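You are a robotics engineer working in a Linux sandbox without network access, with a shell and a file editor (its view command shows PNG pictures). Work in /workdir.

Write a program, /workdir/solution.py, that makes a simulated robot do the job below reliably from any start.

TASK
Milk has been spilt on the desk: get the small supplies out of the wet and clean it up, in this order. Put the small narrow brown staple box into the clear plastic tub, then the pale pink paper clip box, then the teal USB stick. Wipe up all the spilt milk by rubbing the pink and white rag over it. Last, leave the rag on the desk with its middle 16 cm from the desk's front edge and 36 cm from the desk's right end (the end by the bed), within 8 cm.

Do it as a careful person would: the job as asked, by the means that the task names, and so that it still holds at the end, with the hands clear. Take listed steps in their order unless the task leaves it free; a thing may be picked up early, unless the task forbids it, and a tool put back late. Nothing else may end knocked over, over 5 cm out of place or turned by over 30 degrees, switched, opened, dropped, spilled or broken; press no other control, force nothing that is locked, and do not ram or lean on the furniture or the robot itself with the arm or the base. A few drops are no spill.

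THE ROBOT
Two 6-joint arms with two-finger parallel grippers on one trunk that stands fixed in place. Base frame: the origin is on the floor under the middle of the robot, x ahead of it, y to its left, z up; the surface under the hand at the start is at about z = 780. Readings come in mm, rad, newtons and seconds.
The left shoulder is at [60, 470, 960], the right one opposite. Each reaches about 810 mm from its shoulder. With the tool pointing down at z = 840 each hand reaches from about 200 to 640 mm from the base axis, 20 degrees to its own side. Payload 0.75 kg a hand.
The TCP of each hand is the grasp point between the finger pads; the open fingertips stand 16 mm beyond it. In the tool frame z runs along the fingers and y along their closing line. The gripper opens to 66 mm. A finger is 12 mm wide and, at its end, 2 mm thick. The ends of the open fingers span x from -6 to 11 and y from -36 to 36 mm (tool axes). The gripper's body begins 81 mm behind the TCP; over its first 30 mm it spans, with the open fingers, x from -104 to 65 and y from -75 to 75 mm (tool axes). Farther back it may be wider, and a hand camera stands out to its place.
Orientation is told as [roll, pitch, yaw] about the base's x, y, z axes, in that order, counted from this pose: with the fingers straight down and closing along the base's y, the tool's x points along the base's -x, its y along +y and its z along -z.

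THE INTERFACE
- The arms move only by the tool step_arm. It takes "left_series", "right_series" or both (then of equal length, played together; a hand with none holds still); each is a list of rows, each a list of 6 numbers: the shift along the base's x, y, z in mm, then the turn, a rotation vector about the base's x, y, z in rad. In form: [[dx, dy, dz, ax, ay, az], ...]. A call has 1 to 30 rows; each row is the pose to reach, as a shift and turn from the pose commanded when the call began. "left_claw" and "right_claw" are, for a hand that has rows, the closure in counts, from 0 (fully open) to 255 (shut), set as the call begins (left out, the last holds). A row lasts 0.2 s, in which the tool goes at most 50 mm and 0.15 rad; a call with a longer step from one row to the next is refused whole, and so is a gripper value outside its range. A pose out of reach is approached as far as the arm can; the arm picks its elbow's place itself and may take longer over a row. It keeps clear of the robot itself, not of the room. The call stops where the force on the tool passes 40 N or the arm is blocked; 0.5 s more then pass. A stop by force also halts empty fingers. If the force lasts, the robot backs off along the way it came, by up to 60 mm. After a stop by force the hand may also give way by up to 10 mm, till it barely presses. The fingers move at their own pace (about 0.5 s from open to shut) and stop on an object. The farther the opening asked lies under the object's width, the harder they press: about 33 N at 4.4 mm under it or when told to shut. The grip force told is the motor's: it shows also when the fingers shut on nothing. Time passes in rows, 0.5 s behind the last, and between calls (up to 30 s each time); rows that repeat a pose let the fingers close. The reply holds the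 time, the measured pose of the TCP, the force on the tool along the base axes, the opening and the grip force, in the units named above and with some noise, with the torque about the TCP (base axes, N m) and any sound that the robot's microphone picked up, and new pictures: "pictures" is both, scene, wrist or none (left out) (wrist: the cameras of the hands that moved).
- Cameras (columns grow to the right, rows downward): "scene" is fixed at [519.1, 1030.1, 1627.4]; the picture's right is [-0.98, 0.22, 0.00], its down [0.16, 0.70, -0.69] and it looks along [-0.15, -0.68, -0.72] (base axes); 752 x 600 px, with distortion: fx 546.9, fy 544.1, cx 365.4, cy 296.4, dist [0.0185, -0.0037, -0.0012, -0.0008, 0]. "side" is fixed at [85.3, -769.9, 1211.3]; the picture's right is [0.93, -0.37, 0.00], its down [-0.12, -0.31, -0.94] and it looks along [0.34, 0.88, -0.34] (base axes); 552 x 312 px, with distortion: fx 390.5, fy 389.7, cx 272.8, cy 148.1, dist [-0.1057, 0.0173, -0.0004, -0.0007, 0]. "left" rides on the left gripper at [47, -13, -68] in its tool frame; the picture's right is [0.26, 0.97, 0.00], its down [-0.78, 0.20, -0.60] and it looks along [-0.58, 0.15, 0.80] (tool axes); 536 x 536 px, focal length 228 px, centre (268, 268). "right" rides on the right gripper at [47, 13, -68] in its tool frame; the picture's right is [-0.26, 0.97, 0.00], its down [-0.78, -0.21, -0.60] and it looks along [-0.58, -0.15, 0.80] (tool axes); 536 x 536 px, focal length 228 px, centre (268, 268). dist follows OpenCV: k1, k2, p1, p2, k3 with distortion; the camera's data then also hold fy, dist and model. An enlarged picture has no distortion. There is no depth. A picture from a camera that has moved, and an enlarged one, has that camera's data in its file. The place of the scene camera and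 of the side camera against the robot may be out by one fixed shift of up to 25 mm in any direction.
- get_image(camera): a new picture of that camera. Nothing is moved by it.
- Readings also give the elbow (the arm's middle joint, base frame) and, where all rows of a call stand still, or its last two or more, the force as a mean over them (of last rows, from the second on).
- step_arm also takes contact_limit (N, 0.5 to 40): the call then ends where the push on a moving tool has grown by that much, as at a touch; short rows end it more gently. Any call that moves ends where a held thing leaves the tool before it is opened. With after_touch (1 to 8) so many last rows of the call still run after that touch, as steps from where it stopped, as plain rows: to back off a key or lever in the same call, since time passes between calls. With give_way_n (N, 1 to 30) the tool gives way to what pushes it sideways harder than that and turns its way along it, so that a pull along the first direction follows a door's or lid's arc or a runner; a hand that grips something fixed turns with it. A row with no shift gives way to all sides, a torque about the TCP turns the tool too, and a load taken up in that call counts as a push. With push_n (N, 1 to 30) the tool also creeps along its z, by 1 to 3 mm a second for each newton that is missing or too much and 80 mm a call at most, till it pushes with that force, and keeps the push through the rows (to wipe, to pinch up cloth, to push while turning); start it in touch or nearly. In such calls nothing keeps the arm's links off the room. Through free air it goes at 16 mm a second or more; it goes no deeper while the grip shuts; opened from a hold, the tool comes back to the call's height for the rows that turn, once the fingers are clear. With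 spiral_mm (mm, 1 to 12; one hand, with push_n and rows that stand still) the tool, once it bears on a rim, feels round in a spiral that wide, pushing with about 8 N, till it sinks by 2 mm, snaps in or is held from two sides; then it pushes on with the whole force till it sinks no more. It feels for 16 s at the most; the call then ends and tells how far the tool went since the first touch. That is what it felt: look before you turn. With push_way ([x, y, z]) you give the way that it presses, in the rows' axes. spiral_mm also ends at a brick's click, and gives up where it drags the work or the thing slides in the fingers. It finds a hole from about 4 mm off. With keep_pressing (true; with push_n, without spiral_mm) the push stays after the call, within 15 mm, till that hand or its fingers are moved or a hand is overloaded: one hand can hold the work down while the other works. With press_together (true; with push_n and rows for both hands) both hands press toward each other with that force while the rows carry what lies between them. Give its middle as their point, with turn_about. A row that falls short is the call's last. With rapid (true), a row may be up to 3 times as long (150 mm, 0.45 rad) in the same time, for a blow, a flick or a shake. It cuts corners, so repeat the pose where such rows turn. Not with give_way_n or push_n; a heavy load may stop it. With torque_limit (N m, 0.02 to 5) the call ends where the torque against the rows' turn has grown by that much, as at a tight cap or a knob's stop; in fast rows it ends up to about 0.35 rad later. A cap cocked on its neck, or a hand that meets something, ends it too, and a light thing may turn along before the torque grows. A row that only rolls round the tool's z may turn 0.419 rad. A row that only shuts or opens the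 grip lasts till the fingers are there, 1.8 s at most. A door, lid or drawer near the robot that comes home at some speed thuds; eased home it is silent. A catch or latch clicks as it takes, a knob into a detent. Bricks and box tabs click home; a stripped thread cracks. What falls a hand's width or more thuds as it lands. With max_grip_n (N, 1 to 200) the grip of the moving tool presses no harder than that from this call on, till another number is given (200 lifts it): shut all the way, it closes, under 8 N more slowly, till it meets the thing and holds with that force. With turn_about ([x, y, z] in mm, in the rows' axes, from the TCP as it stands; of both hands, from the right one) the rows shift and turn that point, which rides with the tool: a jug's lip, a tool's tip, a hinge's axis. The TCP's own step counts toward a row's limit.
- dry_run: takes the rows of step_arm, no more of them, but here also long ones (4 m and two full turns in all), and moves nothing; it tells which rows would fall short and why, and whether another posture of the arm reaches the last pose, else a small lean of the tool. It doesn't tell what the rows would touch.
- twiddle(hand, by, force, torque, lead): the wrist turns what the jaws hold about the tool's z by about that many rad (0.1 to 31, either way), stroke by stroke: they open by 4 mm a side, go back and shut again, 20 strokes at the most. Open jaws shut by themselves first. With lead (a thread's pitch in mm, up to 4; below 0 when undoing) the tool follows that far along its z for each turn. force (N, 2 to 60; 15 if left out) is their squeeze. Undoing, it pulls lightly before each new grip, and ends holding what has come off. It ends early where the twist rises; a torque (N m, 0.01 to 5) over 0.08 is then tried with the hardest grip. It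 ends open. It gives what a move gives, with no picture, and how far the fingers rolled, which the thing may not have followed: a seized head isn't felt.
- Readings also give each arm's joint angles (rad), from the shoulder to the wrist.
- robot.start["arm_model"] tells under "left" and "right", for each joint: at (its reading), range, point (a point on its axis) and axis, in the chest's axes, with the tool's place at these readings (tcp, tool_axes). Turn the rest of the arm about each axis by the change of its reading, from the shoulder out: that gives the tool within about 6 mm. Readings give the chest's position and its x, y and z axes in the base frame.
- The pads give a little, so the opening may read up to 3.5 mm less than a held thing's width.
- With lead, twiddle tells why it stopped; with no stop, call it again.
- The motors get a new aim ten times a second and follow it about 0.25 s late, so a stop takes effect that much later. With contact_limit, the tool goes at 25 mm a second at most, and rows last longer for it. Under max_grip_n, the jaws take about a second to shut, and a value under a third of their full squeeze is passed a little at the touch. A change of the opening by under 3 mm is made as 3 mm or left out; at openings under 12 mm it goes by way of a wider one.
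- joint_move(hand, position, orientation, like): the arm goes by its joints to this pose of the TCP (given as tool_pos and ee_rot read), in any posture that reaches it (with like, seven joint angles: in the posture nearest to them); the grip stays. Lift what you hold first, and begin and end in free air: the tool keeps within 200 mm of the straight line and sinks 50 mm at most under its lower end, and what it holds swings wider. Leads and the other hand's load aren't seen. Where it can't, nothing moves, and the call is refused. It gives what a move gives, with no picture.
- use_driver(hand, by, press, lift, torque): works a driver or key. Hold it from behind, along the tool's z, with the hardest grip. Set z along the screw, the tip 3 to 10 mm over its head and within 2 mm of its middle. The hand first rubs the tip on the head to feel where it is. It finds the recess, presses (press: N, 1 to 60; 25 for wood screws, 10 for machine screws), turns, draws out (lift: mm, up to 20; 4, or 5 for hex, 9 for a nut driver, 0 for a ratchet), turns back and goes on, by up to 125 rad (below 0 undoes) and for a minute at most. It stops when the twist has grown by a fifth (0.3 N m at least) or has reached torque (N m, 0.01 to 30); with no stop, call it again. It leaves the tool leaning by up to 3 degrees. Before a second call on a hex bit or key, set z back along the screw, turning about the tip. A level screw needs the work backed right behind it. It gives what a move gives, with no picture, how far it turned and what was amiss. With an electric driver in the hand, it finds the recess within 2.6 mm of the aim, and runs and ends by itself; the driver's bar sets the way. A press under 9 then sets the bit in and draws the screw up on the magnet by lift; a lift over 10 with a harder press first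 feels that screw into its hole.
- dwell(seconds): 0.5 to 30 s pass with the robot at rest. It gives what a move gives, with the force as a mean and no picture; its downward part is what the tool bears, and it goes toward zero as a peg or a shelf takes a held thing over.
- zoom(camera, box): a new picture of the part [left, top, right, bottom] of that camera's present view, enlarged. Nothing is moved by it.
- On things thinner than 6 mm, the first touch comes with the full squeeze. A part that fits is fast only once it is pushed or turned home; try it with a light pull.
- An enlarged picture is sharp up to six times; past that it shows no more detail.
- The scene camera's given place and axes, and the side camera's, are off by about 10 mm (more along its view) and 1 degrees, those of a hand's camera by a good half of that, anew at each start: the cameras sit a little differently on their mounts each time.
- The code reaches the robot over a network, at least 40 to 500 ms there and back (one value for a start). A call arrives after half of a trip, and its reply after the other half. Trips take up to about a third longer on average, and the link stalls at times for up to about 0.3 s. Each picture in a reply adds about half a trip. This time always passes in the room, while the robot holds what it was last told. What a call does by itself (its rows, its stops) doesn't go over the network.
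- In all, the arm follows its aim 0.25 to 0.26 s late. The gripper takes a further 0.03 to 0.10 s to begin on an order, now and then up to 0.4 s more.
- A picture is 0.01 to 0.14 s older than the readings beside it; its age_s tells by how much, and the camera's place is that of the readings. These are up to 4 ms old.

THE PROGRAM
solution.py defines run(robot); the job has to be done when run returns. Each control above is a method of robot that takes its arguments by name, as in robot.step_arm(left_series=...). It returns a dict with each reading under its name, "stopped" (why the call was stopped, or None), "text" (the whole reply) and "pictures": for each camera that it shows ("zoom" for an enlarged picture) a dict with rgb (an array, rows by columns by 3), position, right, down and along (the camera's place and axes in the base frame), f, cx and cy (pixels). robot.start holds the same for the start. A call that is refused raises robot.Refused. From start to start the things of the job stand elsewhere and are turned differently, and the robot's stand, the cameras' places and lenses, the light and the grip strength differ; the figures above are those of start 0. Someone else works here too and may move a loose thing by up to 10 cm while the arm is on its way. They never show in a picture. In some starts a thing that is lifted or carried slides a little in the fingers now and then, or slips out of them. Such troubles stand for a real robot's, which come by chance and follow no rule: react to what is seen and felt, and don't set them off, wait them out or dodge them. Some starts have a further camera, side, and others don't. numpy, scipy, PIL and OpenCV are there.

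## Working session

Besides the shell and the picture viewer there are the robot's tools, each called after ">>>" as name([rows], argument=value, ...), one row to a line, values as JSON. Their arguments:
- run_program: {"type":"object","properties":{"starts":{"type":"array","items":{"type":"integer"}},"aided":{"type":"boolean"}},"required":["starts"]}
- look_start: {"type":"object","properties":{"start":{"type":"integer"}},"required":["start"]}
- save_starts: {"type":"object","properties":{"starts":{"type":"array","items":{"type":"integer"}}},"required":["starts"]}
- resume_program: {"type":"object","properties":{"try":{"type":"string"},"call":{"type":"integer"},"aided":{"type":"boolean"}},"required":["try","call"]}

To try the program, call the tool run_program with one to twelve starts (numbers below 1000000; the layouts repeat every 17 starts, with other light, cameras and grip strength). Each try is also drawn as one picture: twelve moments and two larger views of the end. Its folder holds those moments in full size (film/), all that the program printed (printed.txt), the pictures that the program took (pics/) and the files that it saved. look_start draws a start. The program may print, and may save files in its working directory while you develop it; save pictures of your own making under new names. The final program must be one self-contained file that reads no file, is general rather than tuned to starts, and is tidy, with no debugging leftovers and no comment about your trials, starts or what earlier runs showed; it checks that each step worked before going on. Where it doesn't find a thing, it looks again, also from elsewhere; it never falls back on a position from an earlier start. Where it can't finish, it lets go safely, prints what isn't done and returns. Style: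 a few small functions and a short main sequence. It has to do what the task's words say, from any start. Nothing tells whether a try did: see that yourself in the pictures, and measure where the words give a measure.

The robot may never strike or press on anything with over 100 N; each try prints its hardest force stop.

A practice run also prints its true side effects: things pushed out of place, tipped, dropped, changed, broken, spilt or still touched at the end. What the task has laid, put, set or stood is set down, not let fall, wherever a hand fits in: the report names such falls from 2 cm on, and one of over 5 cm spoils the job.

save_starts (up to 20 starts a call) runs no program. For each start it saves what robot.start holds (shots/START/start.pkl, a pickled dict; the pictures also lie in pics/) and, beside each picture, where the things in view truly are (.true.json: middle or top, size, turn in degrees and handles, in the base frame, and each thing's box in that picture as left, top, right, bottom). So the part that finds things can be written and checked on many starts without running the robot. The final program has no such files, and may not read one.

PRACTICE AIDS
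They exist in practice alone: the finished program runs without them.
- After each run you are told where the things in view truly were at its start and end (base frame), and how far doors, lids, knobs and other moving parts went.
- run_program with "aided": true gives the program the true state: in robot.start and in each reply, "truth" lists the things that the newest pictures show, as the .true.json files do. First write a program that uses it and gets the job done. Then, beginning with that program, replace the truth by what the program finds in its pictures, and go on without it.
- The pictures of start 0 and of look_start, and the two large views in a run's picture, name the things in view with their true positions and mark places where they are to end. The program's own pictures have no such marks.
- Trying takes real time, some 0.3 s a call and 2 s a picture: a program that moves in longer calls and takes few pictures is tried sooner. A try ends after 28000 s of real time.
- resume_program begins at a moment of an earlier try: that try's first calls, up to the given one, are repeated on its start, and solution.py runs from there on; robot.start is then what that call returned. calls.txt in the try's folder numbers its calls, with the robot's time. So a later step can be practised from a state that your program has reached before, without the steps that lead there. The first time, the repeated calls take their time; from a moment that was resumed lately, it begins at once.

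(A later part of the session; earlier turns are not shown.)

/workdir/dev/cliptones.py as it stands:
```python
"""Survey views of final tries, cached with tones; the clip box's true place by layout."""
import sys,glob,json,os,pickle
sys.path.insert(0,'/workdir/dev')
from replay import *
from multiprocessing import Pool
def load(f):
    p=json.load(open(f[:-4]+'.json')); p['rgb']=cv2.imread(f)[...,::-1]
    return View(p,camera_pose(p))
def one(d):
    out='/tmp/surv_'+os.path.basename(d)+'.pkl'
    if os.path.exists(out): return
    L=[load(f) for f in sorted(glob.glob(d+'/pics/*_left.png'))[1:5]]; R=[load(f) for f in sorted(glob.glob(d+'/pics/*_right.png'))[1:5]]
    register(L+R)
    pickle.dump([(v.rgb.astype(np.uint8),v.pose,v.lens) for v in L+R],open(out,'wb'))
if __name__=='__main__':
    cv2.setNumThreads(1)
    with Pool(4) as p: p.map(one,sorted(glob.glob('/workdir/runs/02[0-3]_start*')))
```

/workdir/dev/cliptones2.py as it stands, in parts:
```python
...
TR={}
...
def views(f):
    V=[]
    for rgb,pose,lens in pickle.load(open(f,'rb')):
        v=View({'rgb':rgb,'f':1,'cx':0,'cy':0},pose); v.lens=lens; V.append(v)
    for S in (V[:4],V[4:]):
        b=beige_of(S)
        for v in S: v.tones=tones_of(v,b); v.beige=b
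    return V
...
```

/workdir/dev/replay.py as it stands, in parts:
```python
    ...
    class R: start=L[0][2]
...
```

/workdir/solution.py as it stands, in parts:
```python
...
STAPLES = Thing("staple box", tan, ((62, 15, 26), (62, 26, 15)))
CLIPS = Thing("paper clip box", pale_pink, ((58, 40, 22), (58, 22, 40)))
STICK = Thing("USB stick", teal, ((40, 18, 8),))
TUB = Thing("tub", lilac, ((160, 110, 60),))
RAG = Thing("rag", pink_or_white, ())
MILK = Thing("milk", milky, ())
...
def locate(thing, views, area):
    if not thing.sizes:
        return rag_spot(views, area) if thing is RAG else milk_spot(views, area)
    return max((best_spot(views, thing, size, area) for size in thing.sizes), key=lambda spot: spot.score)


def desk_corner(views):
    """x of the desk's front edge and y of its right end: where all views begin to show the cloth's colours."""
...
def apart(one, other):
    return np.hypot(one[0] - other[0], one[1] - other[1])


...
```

>>> run_program(starts=[7], aided=true)

```text
start 7: the program ran to its end; ended at 32 s after 84 calls; force stops 0; side effects: none; picture: runs/030_start7/film.png
truly, at the start (base frame, mm): staple box middle [403.0, 170.0, 793.0], turned 58.0 degrees; clear tub middle [359.0, 324.0, 810.0], turned 49.0 degrees; paper clip box middle [243.0, 169.0, 791.0], turned 140.0 degrees; usb stick middle [275.0, 49.0, 784.0], turned -90.0 degrees; pink rag middle [569.0, -217.0, 788.0], its own corners [[487.0, -151.0, 781.0], [535.0, -273.0, 781.0], [646.0, -292.0, 785.0], [647.0, -140.0, 781.0]], 46% lying open; front desk strip top [355.0, 335.0, 780.0], turned -90.0 degrees; near power lead middle [586.0, 354.0, 786.0]; crumpled plastic bag middle [596.0, 338.0, 784.0], its own corners [[509.0, 441.0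, 787.0], [519.0, 252.0, 780.0], [680.0, 234.0, 781.0], [678.0, 434.0, 780.0]], 80% lying open; near lead plug middle [609.0, 333.0, 800.0], turned 35.0 degrees; video lead middle [657.0, 154.0, 784.0]; near lead connector middle [654.0, 368.0, 789.0], turned -174.0 degrees; near video lead plug middle [687.0, 281.0, 788.0], turned 172.0 degrees; small bubble wrap scrap middle [665.0, 395.0, 798.0], its own corners [[611.0, 410.0, 790.0], [646.0, 342.0, 809.0], [718.0, 381.0, 787.0], [681.0, 448.0, 783.0]], 95% lying open; top paper sheet middle [689.0, 115.0, 806.0], its own corners [[574.0, 201.0, 794.0], [594.0, 6.0, 796.0], [804.0, 28.0, 817.0], [783.0, 223.0, 815.0]], 100% lying open; bottom paper sheet middle [688.0, 113.0, 805.0], its own corners [[576.0, 204.0, 794.0], [589.0, 8.0, 795.0], [800.0, 22.0, 816.0], [786.0, 218.0, 815.0]], 100% lying open; middle paper sheet middle [690.0, 115.0, 806.0], its own corners [[572.0, 198.0, 794.0], [598.0, 4.0, 797.0], [808.0, 33.0, 817.0], [781.0, 227.0, 815.0]], 100% lying open
truly, at the end (base frame, mm): staple box middle [403.0, 170.0, 793.0], turned 58.0 degrees; clear tub middle [359.0, 324.0, 810.0], turned 49.0 degrees; paper clip box middle [243.0, 169.0, 791.0], turned 140.0 degrees; usb stick middle [275.0, 49.0, 784.0], turned -90.0 degrees; pink rag middle [569.0, -217.0, 788.0], its own corners [[487.0, -151.0, 781.0], [535.0, -273.0, 781.0], [646.0, -292.0, 785.0], [647.0, -140.0, 781.0]], 46% lying open; front desk strip top [355.0, 335.0, 780.0], turned -90.0 degrees; near power lead middle [586.0, 354.0, 786.0]; crumpled plastic bag middle [596.0, 338.0, 784.0], its own corners [[509.0, 441.0, 787.0], [519.0, 252.0, 780.0], [680.0, 234.0, 781.0], [678.0, 434.0, 780.0]], 80% lying open; near lead plug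 middle [609.0, 333.0, 800.0], turned 35.0 degrees; video lead middle [657.0, 154.0, 784.0]; near lead connector middle [654.0, 368.0, 789.0], turned -174.0 degrees; near video lead plug middle [687.0, 281.0, 788.0], turned 172.0 degrees; small bubble wrap scrap middle [665.0, 395.0, 798.0], its own corners [[611.0, 410.0, 790.0], [646.0, 342.0, 809.0], [718.0, 381.0, 787.0], [681.0, 448.0, 783.0]], 95% lying open; top paper sheet middle [689.0, 115.0, 806.0], its own corners [[574.0, 201.0, 794.0], [594.0, 6.0, 796.0], [804.0, 28.0, 817.0], [783.0, 223.0, 815.0]], 100% lying open; bottom paper sheet middle [688.0, 113.0, 805.0], its own corners [[576.0, 204.0, 794.0], [589.0, 8.0, 795.0], [800.0, 22.0, 816.0], [786.0, 218.0, 815.0]], 100% lying open; middle paper sheet middle [690.0, 115.0, 806.0], its own corners [[572.0, 198.0, 794.0], [598.0, 4.0, 797.0], [808.0, 33.0, 817.0], [781.0, 227.0, 815.0]], 100% lying open
['stopped', 'text', 'left hand would fall short', 'truth', 'pictures'] left hand would fall short: row 2 (row 2: the arm would meet the robot's body; short by 18.0 mm and 0.0 rad; no clear posture reaches the last pose from here; it does with the tool turned by [0.227, 0.14, 0.0] rad about the base axes)
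215 -150:BBB. -128:BBBB -90:BBBB -60:BBBB -30:BBBB 0:...B 52:BBBB
230 -150:.... -128:B... -90:BBBB -60:BBBB -30:...B 0:.... 52:BBBB
['stopped', 'text', 'every row is in reach', 'truth', 'pictures'] every row is in reach
250 -150:.... -128:.... -90:.... -60:.... -30:.... 0:.... 52:....
```

```bash
cd /workdir && cp dev/final_v2.py solution.py && cd dev && sed -i "s/02\[0-3\]_start/02[0-367]_start/" cliptones.py && python3 cliptones.py && cat > evarea.py <<'E'
from cliptones2 import *
from multiprocessing import Pool
N={CLIPS:'paper clip box',STICK:'usb stick',TUB:'clear tub',RAG:'pink rag',MILK:None}
def one(f):
    s=int(f.split('start')[1][:-4]); T=TR[s%17]; V=views(f); off=np.array(T['pink rag']['centre'][:2])-(569,-267)
    c=desk_corner(V); r={}
    for m in (10,35):
        for th,n in N.items():
            p=T[n]['centre'] if n else off+(425,-160)
            sp=locate(th,V,(c[0]-m,c[0]+450,c[1],640)); r[th.name,m]=(sp.score,apart(sp.place,p))
        for th in (CLIPS,STICK,TUB,STAPLES):   # the best false find along the edge, in single views
            p=T[N.get(th,'staple box')]['centre']; worst=0
            for v in (V[0],V[4]):
                sp=locate(th,[v],(c[0]-m,c[0]+60,-300,400))
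                if apart(sp.place,p)>(130 if th is TUB else 45): worst=max(worst,sp.score)
            r['false '+th.name,m]=(worst,0)
    return s,r
if __name__=='__main__':
    cv2.setNumThreads(1)
    with Pool(2) as p: R=dict(p.map(one,sorted(glob.glob('/tmp/surv_*'))))
    for k in sorted(next(iter(R.values()))):
        a=np.array([r[k] for r in R.values()]); print('%-30s score min %.2f med %.2f max %.2f | off max %.0f'%(k,a[:,0].min(),np.median(a[:,0]),a[:,0].max(),a[:,1].max()))
E
time python3 evarea.py
```

```text
Still running in the background as job /tmp/bash_jobs.1000/ac6b93f82712 (pid 8845).
```

```bash
cd /workdir; md5sum solution.py dev/final_v2.py; cat /tmp/bash_jobs.1000/ac6b93f82712/rc; cat /tmp/bash_jobs.1000/ac6b93f82712/stdout | tail -60; ls dev
```

```text
e49ab279f94eef8bd254c5bbc494a880  solution.py
e49ab279f94eef8bd254c5bbc494a880  dev/final_v2.py
arm.py
arm_v3.py
base1.py
build.py
cache.py
calls.py
cliptones.py
cliptones2.py
cliptones3.py
cliptones4.py
data.py
det.py
det2.py
det2_v2.py
det_old.py
det_v2.py
det_v3.py
ev.py
ev2.py
evarea.py
evsurv.py
extra.py
final_v1.py
final_v2.py
geo.py
head.txt
job.py
job_v2.py
job_v3.py
judge.py
n.sh
replay.py
resid.py
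resid2.py
resid3.py
s.sh
sheet.py
shots.py
sub.py
t1.py
t10.py
t11.py
t12.py
t13.py
t14.py
t15.py
t16.py
t17.py
t18.py
t19.py
t2.py
t20.py
t21.py
t22.py
t23.py
t24.py
t25.py
t26.py
t27.py
t3.py
t30.py
t31.py
t32.py
t33.py
t34.py
t35.py
t4.py
t5.py
t6.py
t7.py
t8.py
t9.py
tally.py
tally2.py
wrap.pycat: /tmp/bash_jobs.1000/ac6b93f82712/rc: No such file or directory
```

```bash
cd /workdir; wc solution.py; cat solution.py | head -420
```

```text
  957  5310 42928 solution.py
"""Puts the small supplies into the tub, wipes up the milk with the rag, and leaves the rag in its place.

The hands' cameras do all the looking. Their first views make a map of the desk cloth's pattern, and every
later view is registered on that map, which also tells where the soft arm has truly brought the hand.
"""
import itertools
from collections import namedtuple
from contextlib import suppress

import cv2
import numpy as np
from scipy.ndimage import map_coordinates
from scipy.optimize import least_squares, minimize
from scipy.spatial.transform import Rotation

DESK = 780.0                            # height of the desk top; all lengths are in mm
AREA = (170, 730, -520, 640)            # x and y limits of the part of the desk that is mapped
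STRIP = (230, 530, -380, 120)           # the part of it whose beige is the measure for all colours
DOWN = np.diag([-1.0, 1.0, -1.0])       # tool axes with the fingers straight down
OPEN = 66.0                             # the fingers' widest opening
DOUBT = np.repeat([8.0, 0.05], 3)       # how far a camera may be from where it is read, in mm and rad


# ---------------------------------------------------------------- poses and pictures

def pose_of(axes, place):
    pose = np.eye(4)
    pose[:3, :3], pose[:3, 3] = axes, place
    return pose


def moved(pose, step):
    """The pose after a shift and a turn about its own origin, both in base axes."""
    return pose_of(Rotation.from_rotvec(step[3:]).as_matrix() @ pose[:3, :3], pose[:3, 3] + step[:3])


def step_between(start, end):
    turn = Rotation.from_matrix(end[:3, :3] @ start[:3, :3].T).as_rotvec()
    return np.r_[end[:3, 3] - start[:3, 3], turn]


def blur(image, sigma):
    return cv2.GaussianBlur(image, (0, 0), sigma)


def sample(image, pixels):
    return map_coordinates(image, [pixels[..., 1], pixels[..., 0]], order=1, mode="nearest")


def disc(radius):
    return cv2.getStructuringElement(cv2.MORPH_ELLIPSE, (2 * radius + 1,) * 2)


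def grown(mask, size):
    """The mask widened by size pixels, or narrowed if size is negative."""
    return (cv2.dilate if size > 0 else cv2.erode)(mask.astype(np.uint8), disc(abs(size))) > 0


def camera_pose(picture):
    axes = np.column_stack([picture["right"], picture["down"], picture["along"]])
    return pose_of(Rotation.from_matrix(axes).as_matrix(), picture["position"])


class View:
    """A picture, its camera's pose, and the mask of the pixels that no finger hides."""

    def __init__(self, picture, pose):
        self.lens = np.array([[picture["f"], 0, picture["cx"] - 0.5],
                              [0, picture["f"], picture["cy"] - 0.5], [0, 0, 1]])
        self.rgb, self.pose, self.tones = picture["rgb"].astype(np.float32), pose, None
        self.free = np.zeros(self.rgb.shape[:2], np.uint8)
        self.free[2:-2, 2:-2] = 1

    def project(self, points):
        seen = (points - self.pose[:3, 3]) @ self.pose[:3, :3] @ self.lens.T
        return seen[..., :2] / np.maximum(seen[..., 2:], 1e-3)

    def rays(self, places):
        """Directions, in the camera's own axes, of places (x, y) on the desk."""
        seen = (np.c_[places, np.full(len(places), DESK)] - self.pose[:3, 3]) @ self.pose[:3, :3]
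        return seen / np.linalg.norm(seen, axis=1, keepdims=True)

    def plan(self, height=0.0, area=AREA, cell=1.0, image=None):
        """The picture laid out on the level plane this high over the desk (rows along x), and where it is valid."""
        grid = np.array([[0, cell, area[0]], [cell, 0, area[2]], [0, 0, DESK + height]])
        grid[:, 2] -= self.pose[:3, 3]
        warp = self.lens @ self.pose[:3, :3].T @ grid
        size = (int((area[3] - area[2]) / cell), int((area[1] - area[0]) / cell))
        image = self.rgb if image is None else image
        flat = cv2.warpPerspective(image, warp, size, flags=cv2.WARP_INVERSE_MAP | cv2.INTER_LINEAR)
        valid = cv2.warpPerspective(self.free, warp, size, flags=cv2.WARP_INVERSE_MAP | cv2.INTER_NEAREST)
        rows, cols = np.ogrid[:size[1], :size[0]]
        depth = warp[2, 0] * cols + warp[2, 1] * rows + warp[2, 2]
        lift = self.pose[2, 3] - DESK - height
        return flat, (valid > 0) & (depth > 0) & (depth < 2.5 * lift)


# ---------------------------------------------------------------- registering pictures on the desk's pattern

def matches(one, other, reach, patch, cell):
    """Places where the same bit of desk pattern lies in two plans, up to reach apart."""
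    (a, a_valid), (b, b_valid) = one, other
    half, span = int(patch / cell / 2), int(reach / cell)
    inner = cv2.erode((a_valid & b_valid).astype(np.uint8), np.ones((2 * half + 1,) * 2), borderValue=0)
    corners = cv2.goodFeaturesToTrack(a, 120, 0.01, half * 0.7, mask=inner, blockSize=half)
    b = cv2.copyMakeBorder(b, span, span, span, span, cv2.BORDER_CONSTANT)
    pairs = []
    for col, row in [] if corners is None else corners[:, 0].astype(int):
        window = b[row - half:row + half + 2 * span + 1, col - half:col + half + 2 * span + 1]
        bit = a[row - half:row + half + 1, col - half:col + half + 1]
        fit = cv2.matchTemplate(window, bit, cv2.TM_CCOEFF_NORMED)
        _, best, _, (j, i) = cv2.minMaxLoc(fit)
        if best > 0.75 and 0 < i < 2 * span and 0 < j < 2 * span:
            lines = np.array([fit[i - 1:i + 2, j], fit[i, j - 1:j + 2]])
            peak = (lines[:, 2] - lines[:, 0]) / (2 * (2 * best - lines[:, 0] - lines[:, 2]) + 1e-6)
            pairs.append([(row, col), np.array([row + i - span, col + j - span]) + peak])
    if len(pairs) < 8:
        return None
    pairs = np.array(pairs) * cell + (AREA[0], AREA[2])
    _, agree = cv2.findHomography(pairs[:, 0], pairs[:, 1], cv2.RANSAC, 1.5 * cell)
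    return pairs[agree[:, 0] > 0] if agree is not None and agree.sum() >= 8 else None


def adjust(views, priors, links):
    """Moves the views' poses so that linked rays meet on the desk."""
    def misfit(steps):
        steps = steps.reshape(-1, 6)
        poses = {view: moved(prior, step * DOUBT) for view, prior, step in zip(views, priors, steps)}
        errors = [steps.ravel()]
        for a, b, a_rays, b_rays, distance in links:
            at, bt = poses.get(a, a.pose), poses.get(b, b.pose)
            rays = b_rays @ bt[:3, :3].T
            seen = (bt[:3, 3] + rays * (DESK - bt[2, 3]) / rays[:, 2:] - at[:3, 3]) @ at[:3, :3]
            errors.append(((seen / np.linalg.norm(seen, axis=1, keepdims=True) - a_rays) * distance).ravel())
        return np.concatenate(errors)

    guess = np.ravel([step_between(prior, view.pose) / DOUBT for view, prior in zip(views, priors)])
    steps = least_squares(misfit, guess, loss="soft_l1", max_nfev=25).x.reshape(-1, 6)
    for view, prior, step in zip(views, priors, steps):
        view.pose = moved(prior, step * DOUBT)


def register(views, fixed=(), reach=70):
    """Corrects the views' poses against each other and the fixed views. Returns the number of matches."""
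    priors = [view.pose for view in views]
    for reach, patch, cell in ((reach, 44, 2), (8, 32, 1)):
        plans = {view: view.plan(cell=cell, image=blur(view.rgb[..., 1], 0.8)) for view in (*views, *fixed)}
        links = []
        for a, b in (*itertools.combinations(views, 2), *itertools.product(views, fixed)):
            pairs = matches(plans[a], plans[b], reach, patch, cell)
            if pairs is not None:
                links.append((a, b, a.rays(pairs[:, 0]), b.rays(pairs[:, 1]), a.pose[2, 3] - DESK))
        if links:
            adjust(views, priors, links)
    return sum(len(link[2]) for link in links)


def desk_map(views):
    """The median of the views' plans, as the picture of a camera high above the desk."""
    plans = [view.plan(image=view.rgb[..., 1]) for view in views]
    stack = np.sort([np.where(valid, flat / np.median(flat[valid]), np.inf) for flat, valid in plans], axis=0)
    count = np.isfinite(stack).sum(axis=0)
    middle = sum(np.take_along_axis(stack, np.maximum(k, 0)[None], 0)[0] for k in ((count - 1) // 2, count // 2))
    grey = np.where(count > 0, 40 * middle, 0)
    view = View({"rgb": np.dstack([grey] * 3), "f": 1000.0, "cx": 0.5, "cy": 0.5},
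                pose_of([[0, 1, 0], [1, 0, 0], [0, 0, -1]], (AREA[0], AREA[2], DESK + 1000)))
    view.free &= count > 0
    return view


# ---------------------------------------------------------------- the fingers in the hand's picture

def finger_edges(side, width):
    """Outer edge, tip and inner edge of a finger as its camera sees it, in the tool frame."""
    near, far = np.array([7.3, side * width / 2, 16]), np.array([-1.8, side * width / 2, 16])
    return np.array([near + (5.8, side * 9.4, -25), near, far, far + (-8.4, 0, -40)])


def fit_mount(pictures, mount):
    """The camera's true pose in the tool frame, from where the open fingers lie in its pictures."""
    view = View(pictures[0], mount)
    backdrop = np.max([blur(picture["rgb"] @ np.float32([2, 0, -1]), 0.8) for picture in pictures], axis=0)
    backdrop = blur(np.log(np.clip(backdrop, 25, 160)), 1.0)
    along = np.linspace(0.05, 0.95, 16)[:, None, None]

    def contrast(shift, gap):
        view.pose = moved(mount, np.r_[shift, 0, 0, 0])
        total = 0.0
        for side in (-1, 1):
            corners = view.project(finger_edges(side, OPEN))
            edges = np.diff(corners, axis=0)
            out = -side * gap * edges[:, ::-1] * (1, -1) / np.linalg.norm(edges, axis=1, keepdims=True)
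            points = corners[:-1] + along * edges
            total += np.mean(sample(backdrop, points + out) - sample(backdrop, points - out))
        return -total

    shift = min(itertools.product(range(-16, 17, 4), repeat=3), key=lambda shift: contrast(shift, 9))
    for gap in (8, 4, 2):
        simplex = shift + np.vstack([np.zeros(3), np.eye(3) * gap / 2])
        shift = minimize(contrast, shift, (gap,), "Nelder-Mead", options={"initial_simplex": simplex, "xatol": 0.05}).x
    return moved(mount, np.r_[shift, 0, 0, 0])


def hidden_by_hand(picture, mount, width):
    """The pixels of a hand's picture that its fingers cover, or what they hold when not open."""
    eye = View(picture, mount)
    hidden = np.zeros_like(eye.free)
    for side in (-1, 1):
        outer, near, far, inner = eye.project(finger_edges(side, width))
        outline = [near + 10 * (outer - near), near, far, far + 10 * (inner - far)]
        cv2.fillPoly(hidden, [np.int32(outline + [(outline[0][0], outline[3][1])])], 1)
    if width < OPEN - 5:
        held = eye.project(np.array(list(itertools.product((-36, 36), (-width / 2 - 2, width / 2 + 2), (-4, 28)))))
        cv2.fillPoly(hidden, [cv2.convexHull(np.int32(held))], 1)
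    return grown(hidden, 6)


# ---------------------------------------------------------------- finding things by colour and outline

Tones = namedtuple("Tones", "red yellow light ink sheen glare")     # red and yellow are zero for the cloth's beige
Thing = namedtuple("Thing", "name colour sizes")                    # sizes: length, width, height as it may lie
Spot = namedtuple("Spot", "place yaw size score")                   # yaw: the direction of its length


def ramp(value, zero, one):
    return np.clip((value - zero) / (one - zero), 0, 1)


def ratios(rgb):
    logs = np.log(rgb + 4)
    return logs[..., 0] - logs[..., 1], logs[..., 1] - logs[..., 2]


def beige_of(views):
    """The colour ratios of the desk cloth's beige in one camera's views."""
    plans = [view.plan(area=STRIP, image=blur(view.rgb, 1)) for view in views]
    pixels = np.concatenate([flat[valid] for flat, valid in plans])
    red, yellow = ratios(pixels[pixels[:, 1] > np.median(pixels[:, 1])])
    counts = np.histogram2d(red, yellow, 40, [(0.0, 0.4), (0.06, 0.46)])[0]
    return np.unravel_index(blur(counts, 1.5).argmax(), counts.shape) * np.array(0.01) + (0.005, 0.065)


def tones_of(view, beige):
    """What each pixel shows: hue, brightness against the cloth, thin dark lines, thin light lines and glare."""
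    rgb = blur(view.rgb, 0.8)
    red, yellow = ratios(rgb)
    tones = Tones(red - np.float32(beige[0]), yellow - np.float32(beige[1]), light=rgb[..., 0],
                  ink=cv2.morphologyEx(np.log(rgb[..., 0] + rgb[..., 1] + 8), cv2.MORPH_BLACKHAT, disc(3)),
                  sheen=cv2.morphologyEx(np.log(rgb[..., 2] + 8), cv2.MORPH_TOPHAT, disc(3)),
                  glare=ramp(rgb[..., ::2].min(axis=2), 235, 250))
    lit = tones.light[(cloth(tones) > 0.5) & (tones.yellow < 0.5) & (view.free > 0)]
    return tones._replace(light=tones.light / np.float32(np.percentile(lit, 90) if lit.size else 255))


def cloth(t):
    return ramp(t.red, -0.09, -0.04) * ramp(t.yellow + 0.25 * np.minimum(t.red, 0.25), -0.10, -0.04)


def tan(t):
    return (ramp(t.yellow, -0.05, 0.08) * ramp(t.yellow, 0.45, 0.3)
            * ramp(abs(t.red - 0.4 * t.yellow + 0.02), 0.11, 0.06) * ramp(t.light, 0.05, 0.25))


def print_on_tan(t):
    return np.minimum(t.ink, 0.5) * ramp(t.red - 0.4 * t.yellow, 0.10, 0.05) * ramp(t.yellow, -0.10, -0.02)


def pale_pink(t):
    hue = ramp(t.yellow, -0.14, -0.21) * ramp(t.red - 0.6 * t.yellow, 0.05, 0.09) * ramp(t.red, 0.12, 0.05)
    return np.maximum(hue, t.glare) * ramp(t.light, 0.45, 0.9)


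def teal(t):
    return ramp(t.red, -0.5, -0.8) * ramp(t.yellow, -0.3, -0.2)


def lilac(t):
    return ramp(t.yellow, -0.04, -0.16) * ramp(t.red, -0.10, -0.05) * ramp(t.red, 0.3, 0.2)


def pink(t):
    return ramp(t.red, 0.15, 0.3) * ramp(t.yellow, -0.25, -0.4) * ramp(t.light, 0.1, 0.3)


def white(t):
    return ramp(t.yellow + t.red, -0.08, -0.16) * ramp(t.red, -0.32, -0.24) * ramp(t.light, 0.1, 0.3)


def pink_or_white(t):
    return np.maximum(pink(t), white(t))


def milky(t):
    return white(t) * ramp(t.red, -0.05, -0.09) * ramp(t.light, 0.3, 0.5) * ramp(blur(t.ink, 3), 0.03, 0.015)


STAPLES = Thing("staple box", tan, ((62, 15, 26), (62, 26, 15)))
CLIPS = Thing("paper clip box", pale_pink, ((58, 40, 22), (58, 22, 40)))
STICK = Thing("USB stick", teal, ((40, 18, 8),))
TUB = Thing("tub", lilac, ((160, 110, 60),))
RAG = Thing("rag", pink_or_white, ())
MILK = Thing("milk", milky, ())
PRINT = {15: (("Inkwold", 3.05, 31),),  # on the staple box, by the face's width: text, scale and baseline
         26: (("STAPLES", 2.95, -8), ("No. 10 1000", 1.95, 72))}


def evidence(views, colour, height, area, cell=1.0, unseen=0.5):
    """A plan of how much the views show the colour at this height."""
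    flats, valids = zip(*(view.plan(height, area, cell, np.float32(colour(view.tones))) for view in views))
    count = np.sum(valids, axis=0)
    return np.float32(np.where(count > 0, np.sum(flats, axis=0, where=valids) / np.maximum(count, 1), unseen))


def patch_axes(size, yaw, cell):
    """The cells of a small plan, measured along and across a rectangle in its middle."""
    half = int((np.hypot(*size[:2]) / 2 + 12) / cell)
    x, y = np.mgrid[-half:half + 1, -half:half + 1] * cell
    return x * np.cos(yaw) + y * np.sin(yaw), y * np.cos(yaw) - x * np.sin(yaw)


def weighed(plan, weights):
    return cv2.filter2D(plan, -1, np.float32(weights), borderType=cv2.BORDER_REPLICATE)


def outline_score(views, thing, size, area, cell):
    """Rates a rectangle by how it stands out from the band around it, in the thing's colour."""
    plan, margin = evidence(views, thing.colour, size[2], area, cell), 10 if thing is TUB else 5
    if thing is not TUB:                # a solid box shows its colour down to the desk
        plan = (plan + np.minimum(plan, evidence(views, thing.colour, 0, area, cell))) / 2

    def score(along, across):
        beyond = np.array([along, -along, across, -across]) - np.repeat(size[:2], 2)[:, None, None] / 2
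        out = beyond.max(axis=0)
        inside = ramp(out, cell, -cell) * ramp(out + 3 * margin, -cell, cell)
        band = ramp(out, -cell, cell) * ramp(out - margin, cell, -cell)
        sides = [weighed(plan, side / side.sum()) for side in band * ramp(beyond, -cell, cell)]
        return weighed(plan, inside / inside.sum()) - (np.mean(sides, axis=0) + np.max(sides, axis=0)) / 2

    return score


def rim_score(views, thing, size, area, cell):
    """Rates a rectangle by its outline, and by the thin light line of the tub's rim along it."""
    outline = outline_score(views, thing, size, area, cell)
    sheen = evidence(views, lambda tones: ramp(tones.sheen, 0, 0.08), size[2], area, cell, 0)

    def score(along, across):
        corner = np.array([abs(along) - size[0] / 2 + 15, abs(across) - size[1] / 2 + 15])
        off = abs(np.linalg.norm(np.maximum(corner, 0), axis=0) - 14)
        line, beside = ramp(off, 2.5, 0.5), ramp(abs(off - 5), 2.5, 0.5)
        return outline(along, across) + weighed(sheen, line / line.sum() - beside / beside.sum()) / 2

    return score


def print_score(views, thing, size, area, cell):
    """Rates a rectangle by how well it shows the staple box's print on the box's colour."""
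    plan = evidence(views, thing.colour, size[2], area, cell)
    ink = blur(evidence(views, print_on_tan, size[2], area, cell, 0), 0.6)
    label = np.zeros((300, 600), np.float32)
    for text, scale, baseline in PRINT[size[1]]:
        width = cv2.getTextSize(text, cv2.FONT_HERSHEY_SIMPLEX, scale, 1)[0][0]
        cv2.putText(label, text, (300 - width // 2, 150 + baseline), cv2.FONT_HERSHEY_SIMPLEX, scale, 1, 9)
    label = blur(label, 9)

    def score(along, across):
        face = ramp(np.maximum(abs(along) - size[0] / 2 + 4, abs(across) - size[1] / 2 + 1.5), 0.5, -0.5)
        face /= face.sum()
        letters = sample(label, np.dstack([300 + 8 * along, 150 - 8 * across]))
        letters -= np.sum(face * letters)
        spread = np.sqrt((weighed(ink ** 2, face) - weighed(ink, face) ** 2 + 0.001) * np.sum(face * letters ** 2))
        return ramp(weighed(ink, face * letters) / spread, 0.5, 1) * ramp(weighed(plan, face), 0.2, 0.8)

    return score


def best_spot(views, thing, size, area):
    """The place and turn, within the area, at which the thing's top of this size fits best."""
    rating = {STAPLES: print_score, TUB: rim_score}.get(thing, outline_score)
    cell, turns = (1.0, 360) if thing is STAPLES else (1.5, 180)
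    score = rating(views, thing, size, area, cell)

    def best(yaws):
        return max((*cv2.minMaxLoc(score(*patch_axes(size, np.radians(yaw), cell)))[1::2], yaw) for yaw in yaws)

    rough = best(range(0, turns, 9))[2]
    fit, (col, row), yaw = best(range(rough - 6, rough + 7))
    return Spot(np.array([row, col]) * cell + area[::2], np.radians(yaw), size, fit)


def blobs(mask):
    """The mask's connected parts, without specks and threads."""
    count, labels = cv2.connectedComponents(np.uint8(grown(grown(grown(mask, -3), 8), -5)))
    return [labels == k for k in range(1, count)]


def patch_spot(patch, area, score):
    places = np.argwhere(patch) + area[::2] if patch.any() else np.array([area[::2]])
    return Spot(places.mean(axis=0), 0.0, np.ptp(places, axis=0), min(score, 1))


def rag_spot(views, area):
    """The pink and white patch that holds the most pink."""
    pinks = grown(evidence(views, pink, 10, area) > 0.5, -1)
    patches = blobs((evidence(views, RAG.colour, 10, area) > 0.5) & grown(pinks, 60))
    patch = max(patches, key=lambda blob: pinks[blob].sum(), default=pinks)
    return patch_spot(patch, area, min(pinks[patch].sum() / 200, patch.sum() / 6000))


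def milk_spot(views, area):
    """The largest smooth white patch that the desk cloth surrounds."""
    clothed = evidence(views, cloth, 0, area)
    patches = [blob for blob in blobs(evidence(views, MILK.colour, 0, area) > 0.5)
               if clothed[grown(blob, 20) & ~grown(blob, 12)].mean() > 0.72]
    patch = max(patches, key=np.sum, default=np.zeros(clothed.shape, bool))
    return patch_spot(patch, area, patch.sum() / 2000)


def locate(thing, views, area):
    if not thing.sizes:
```

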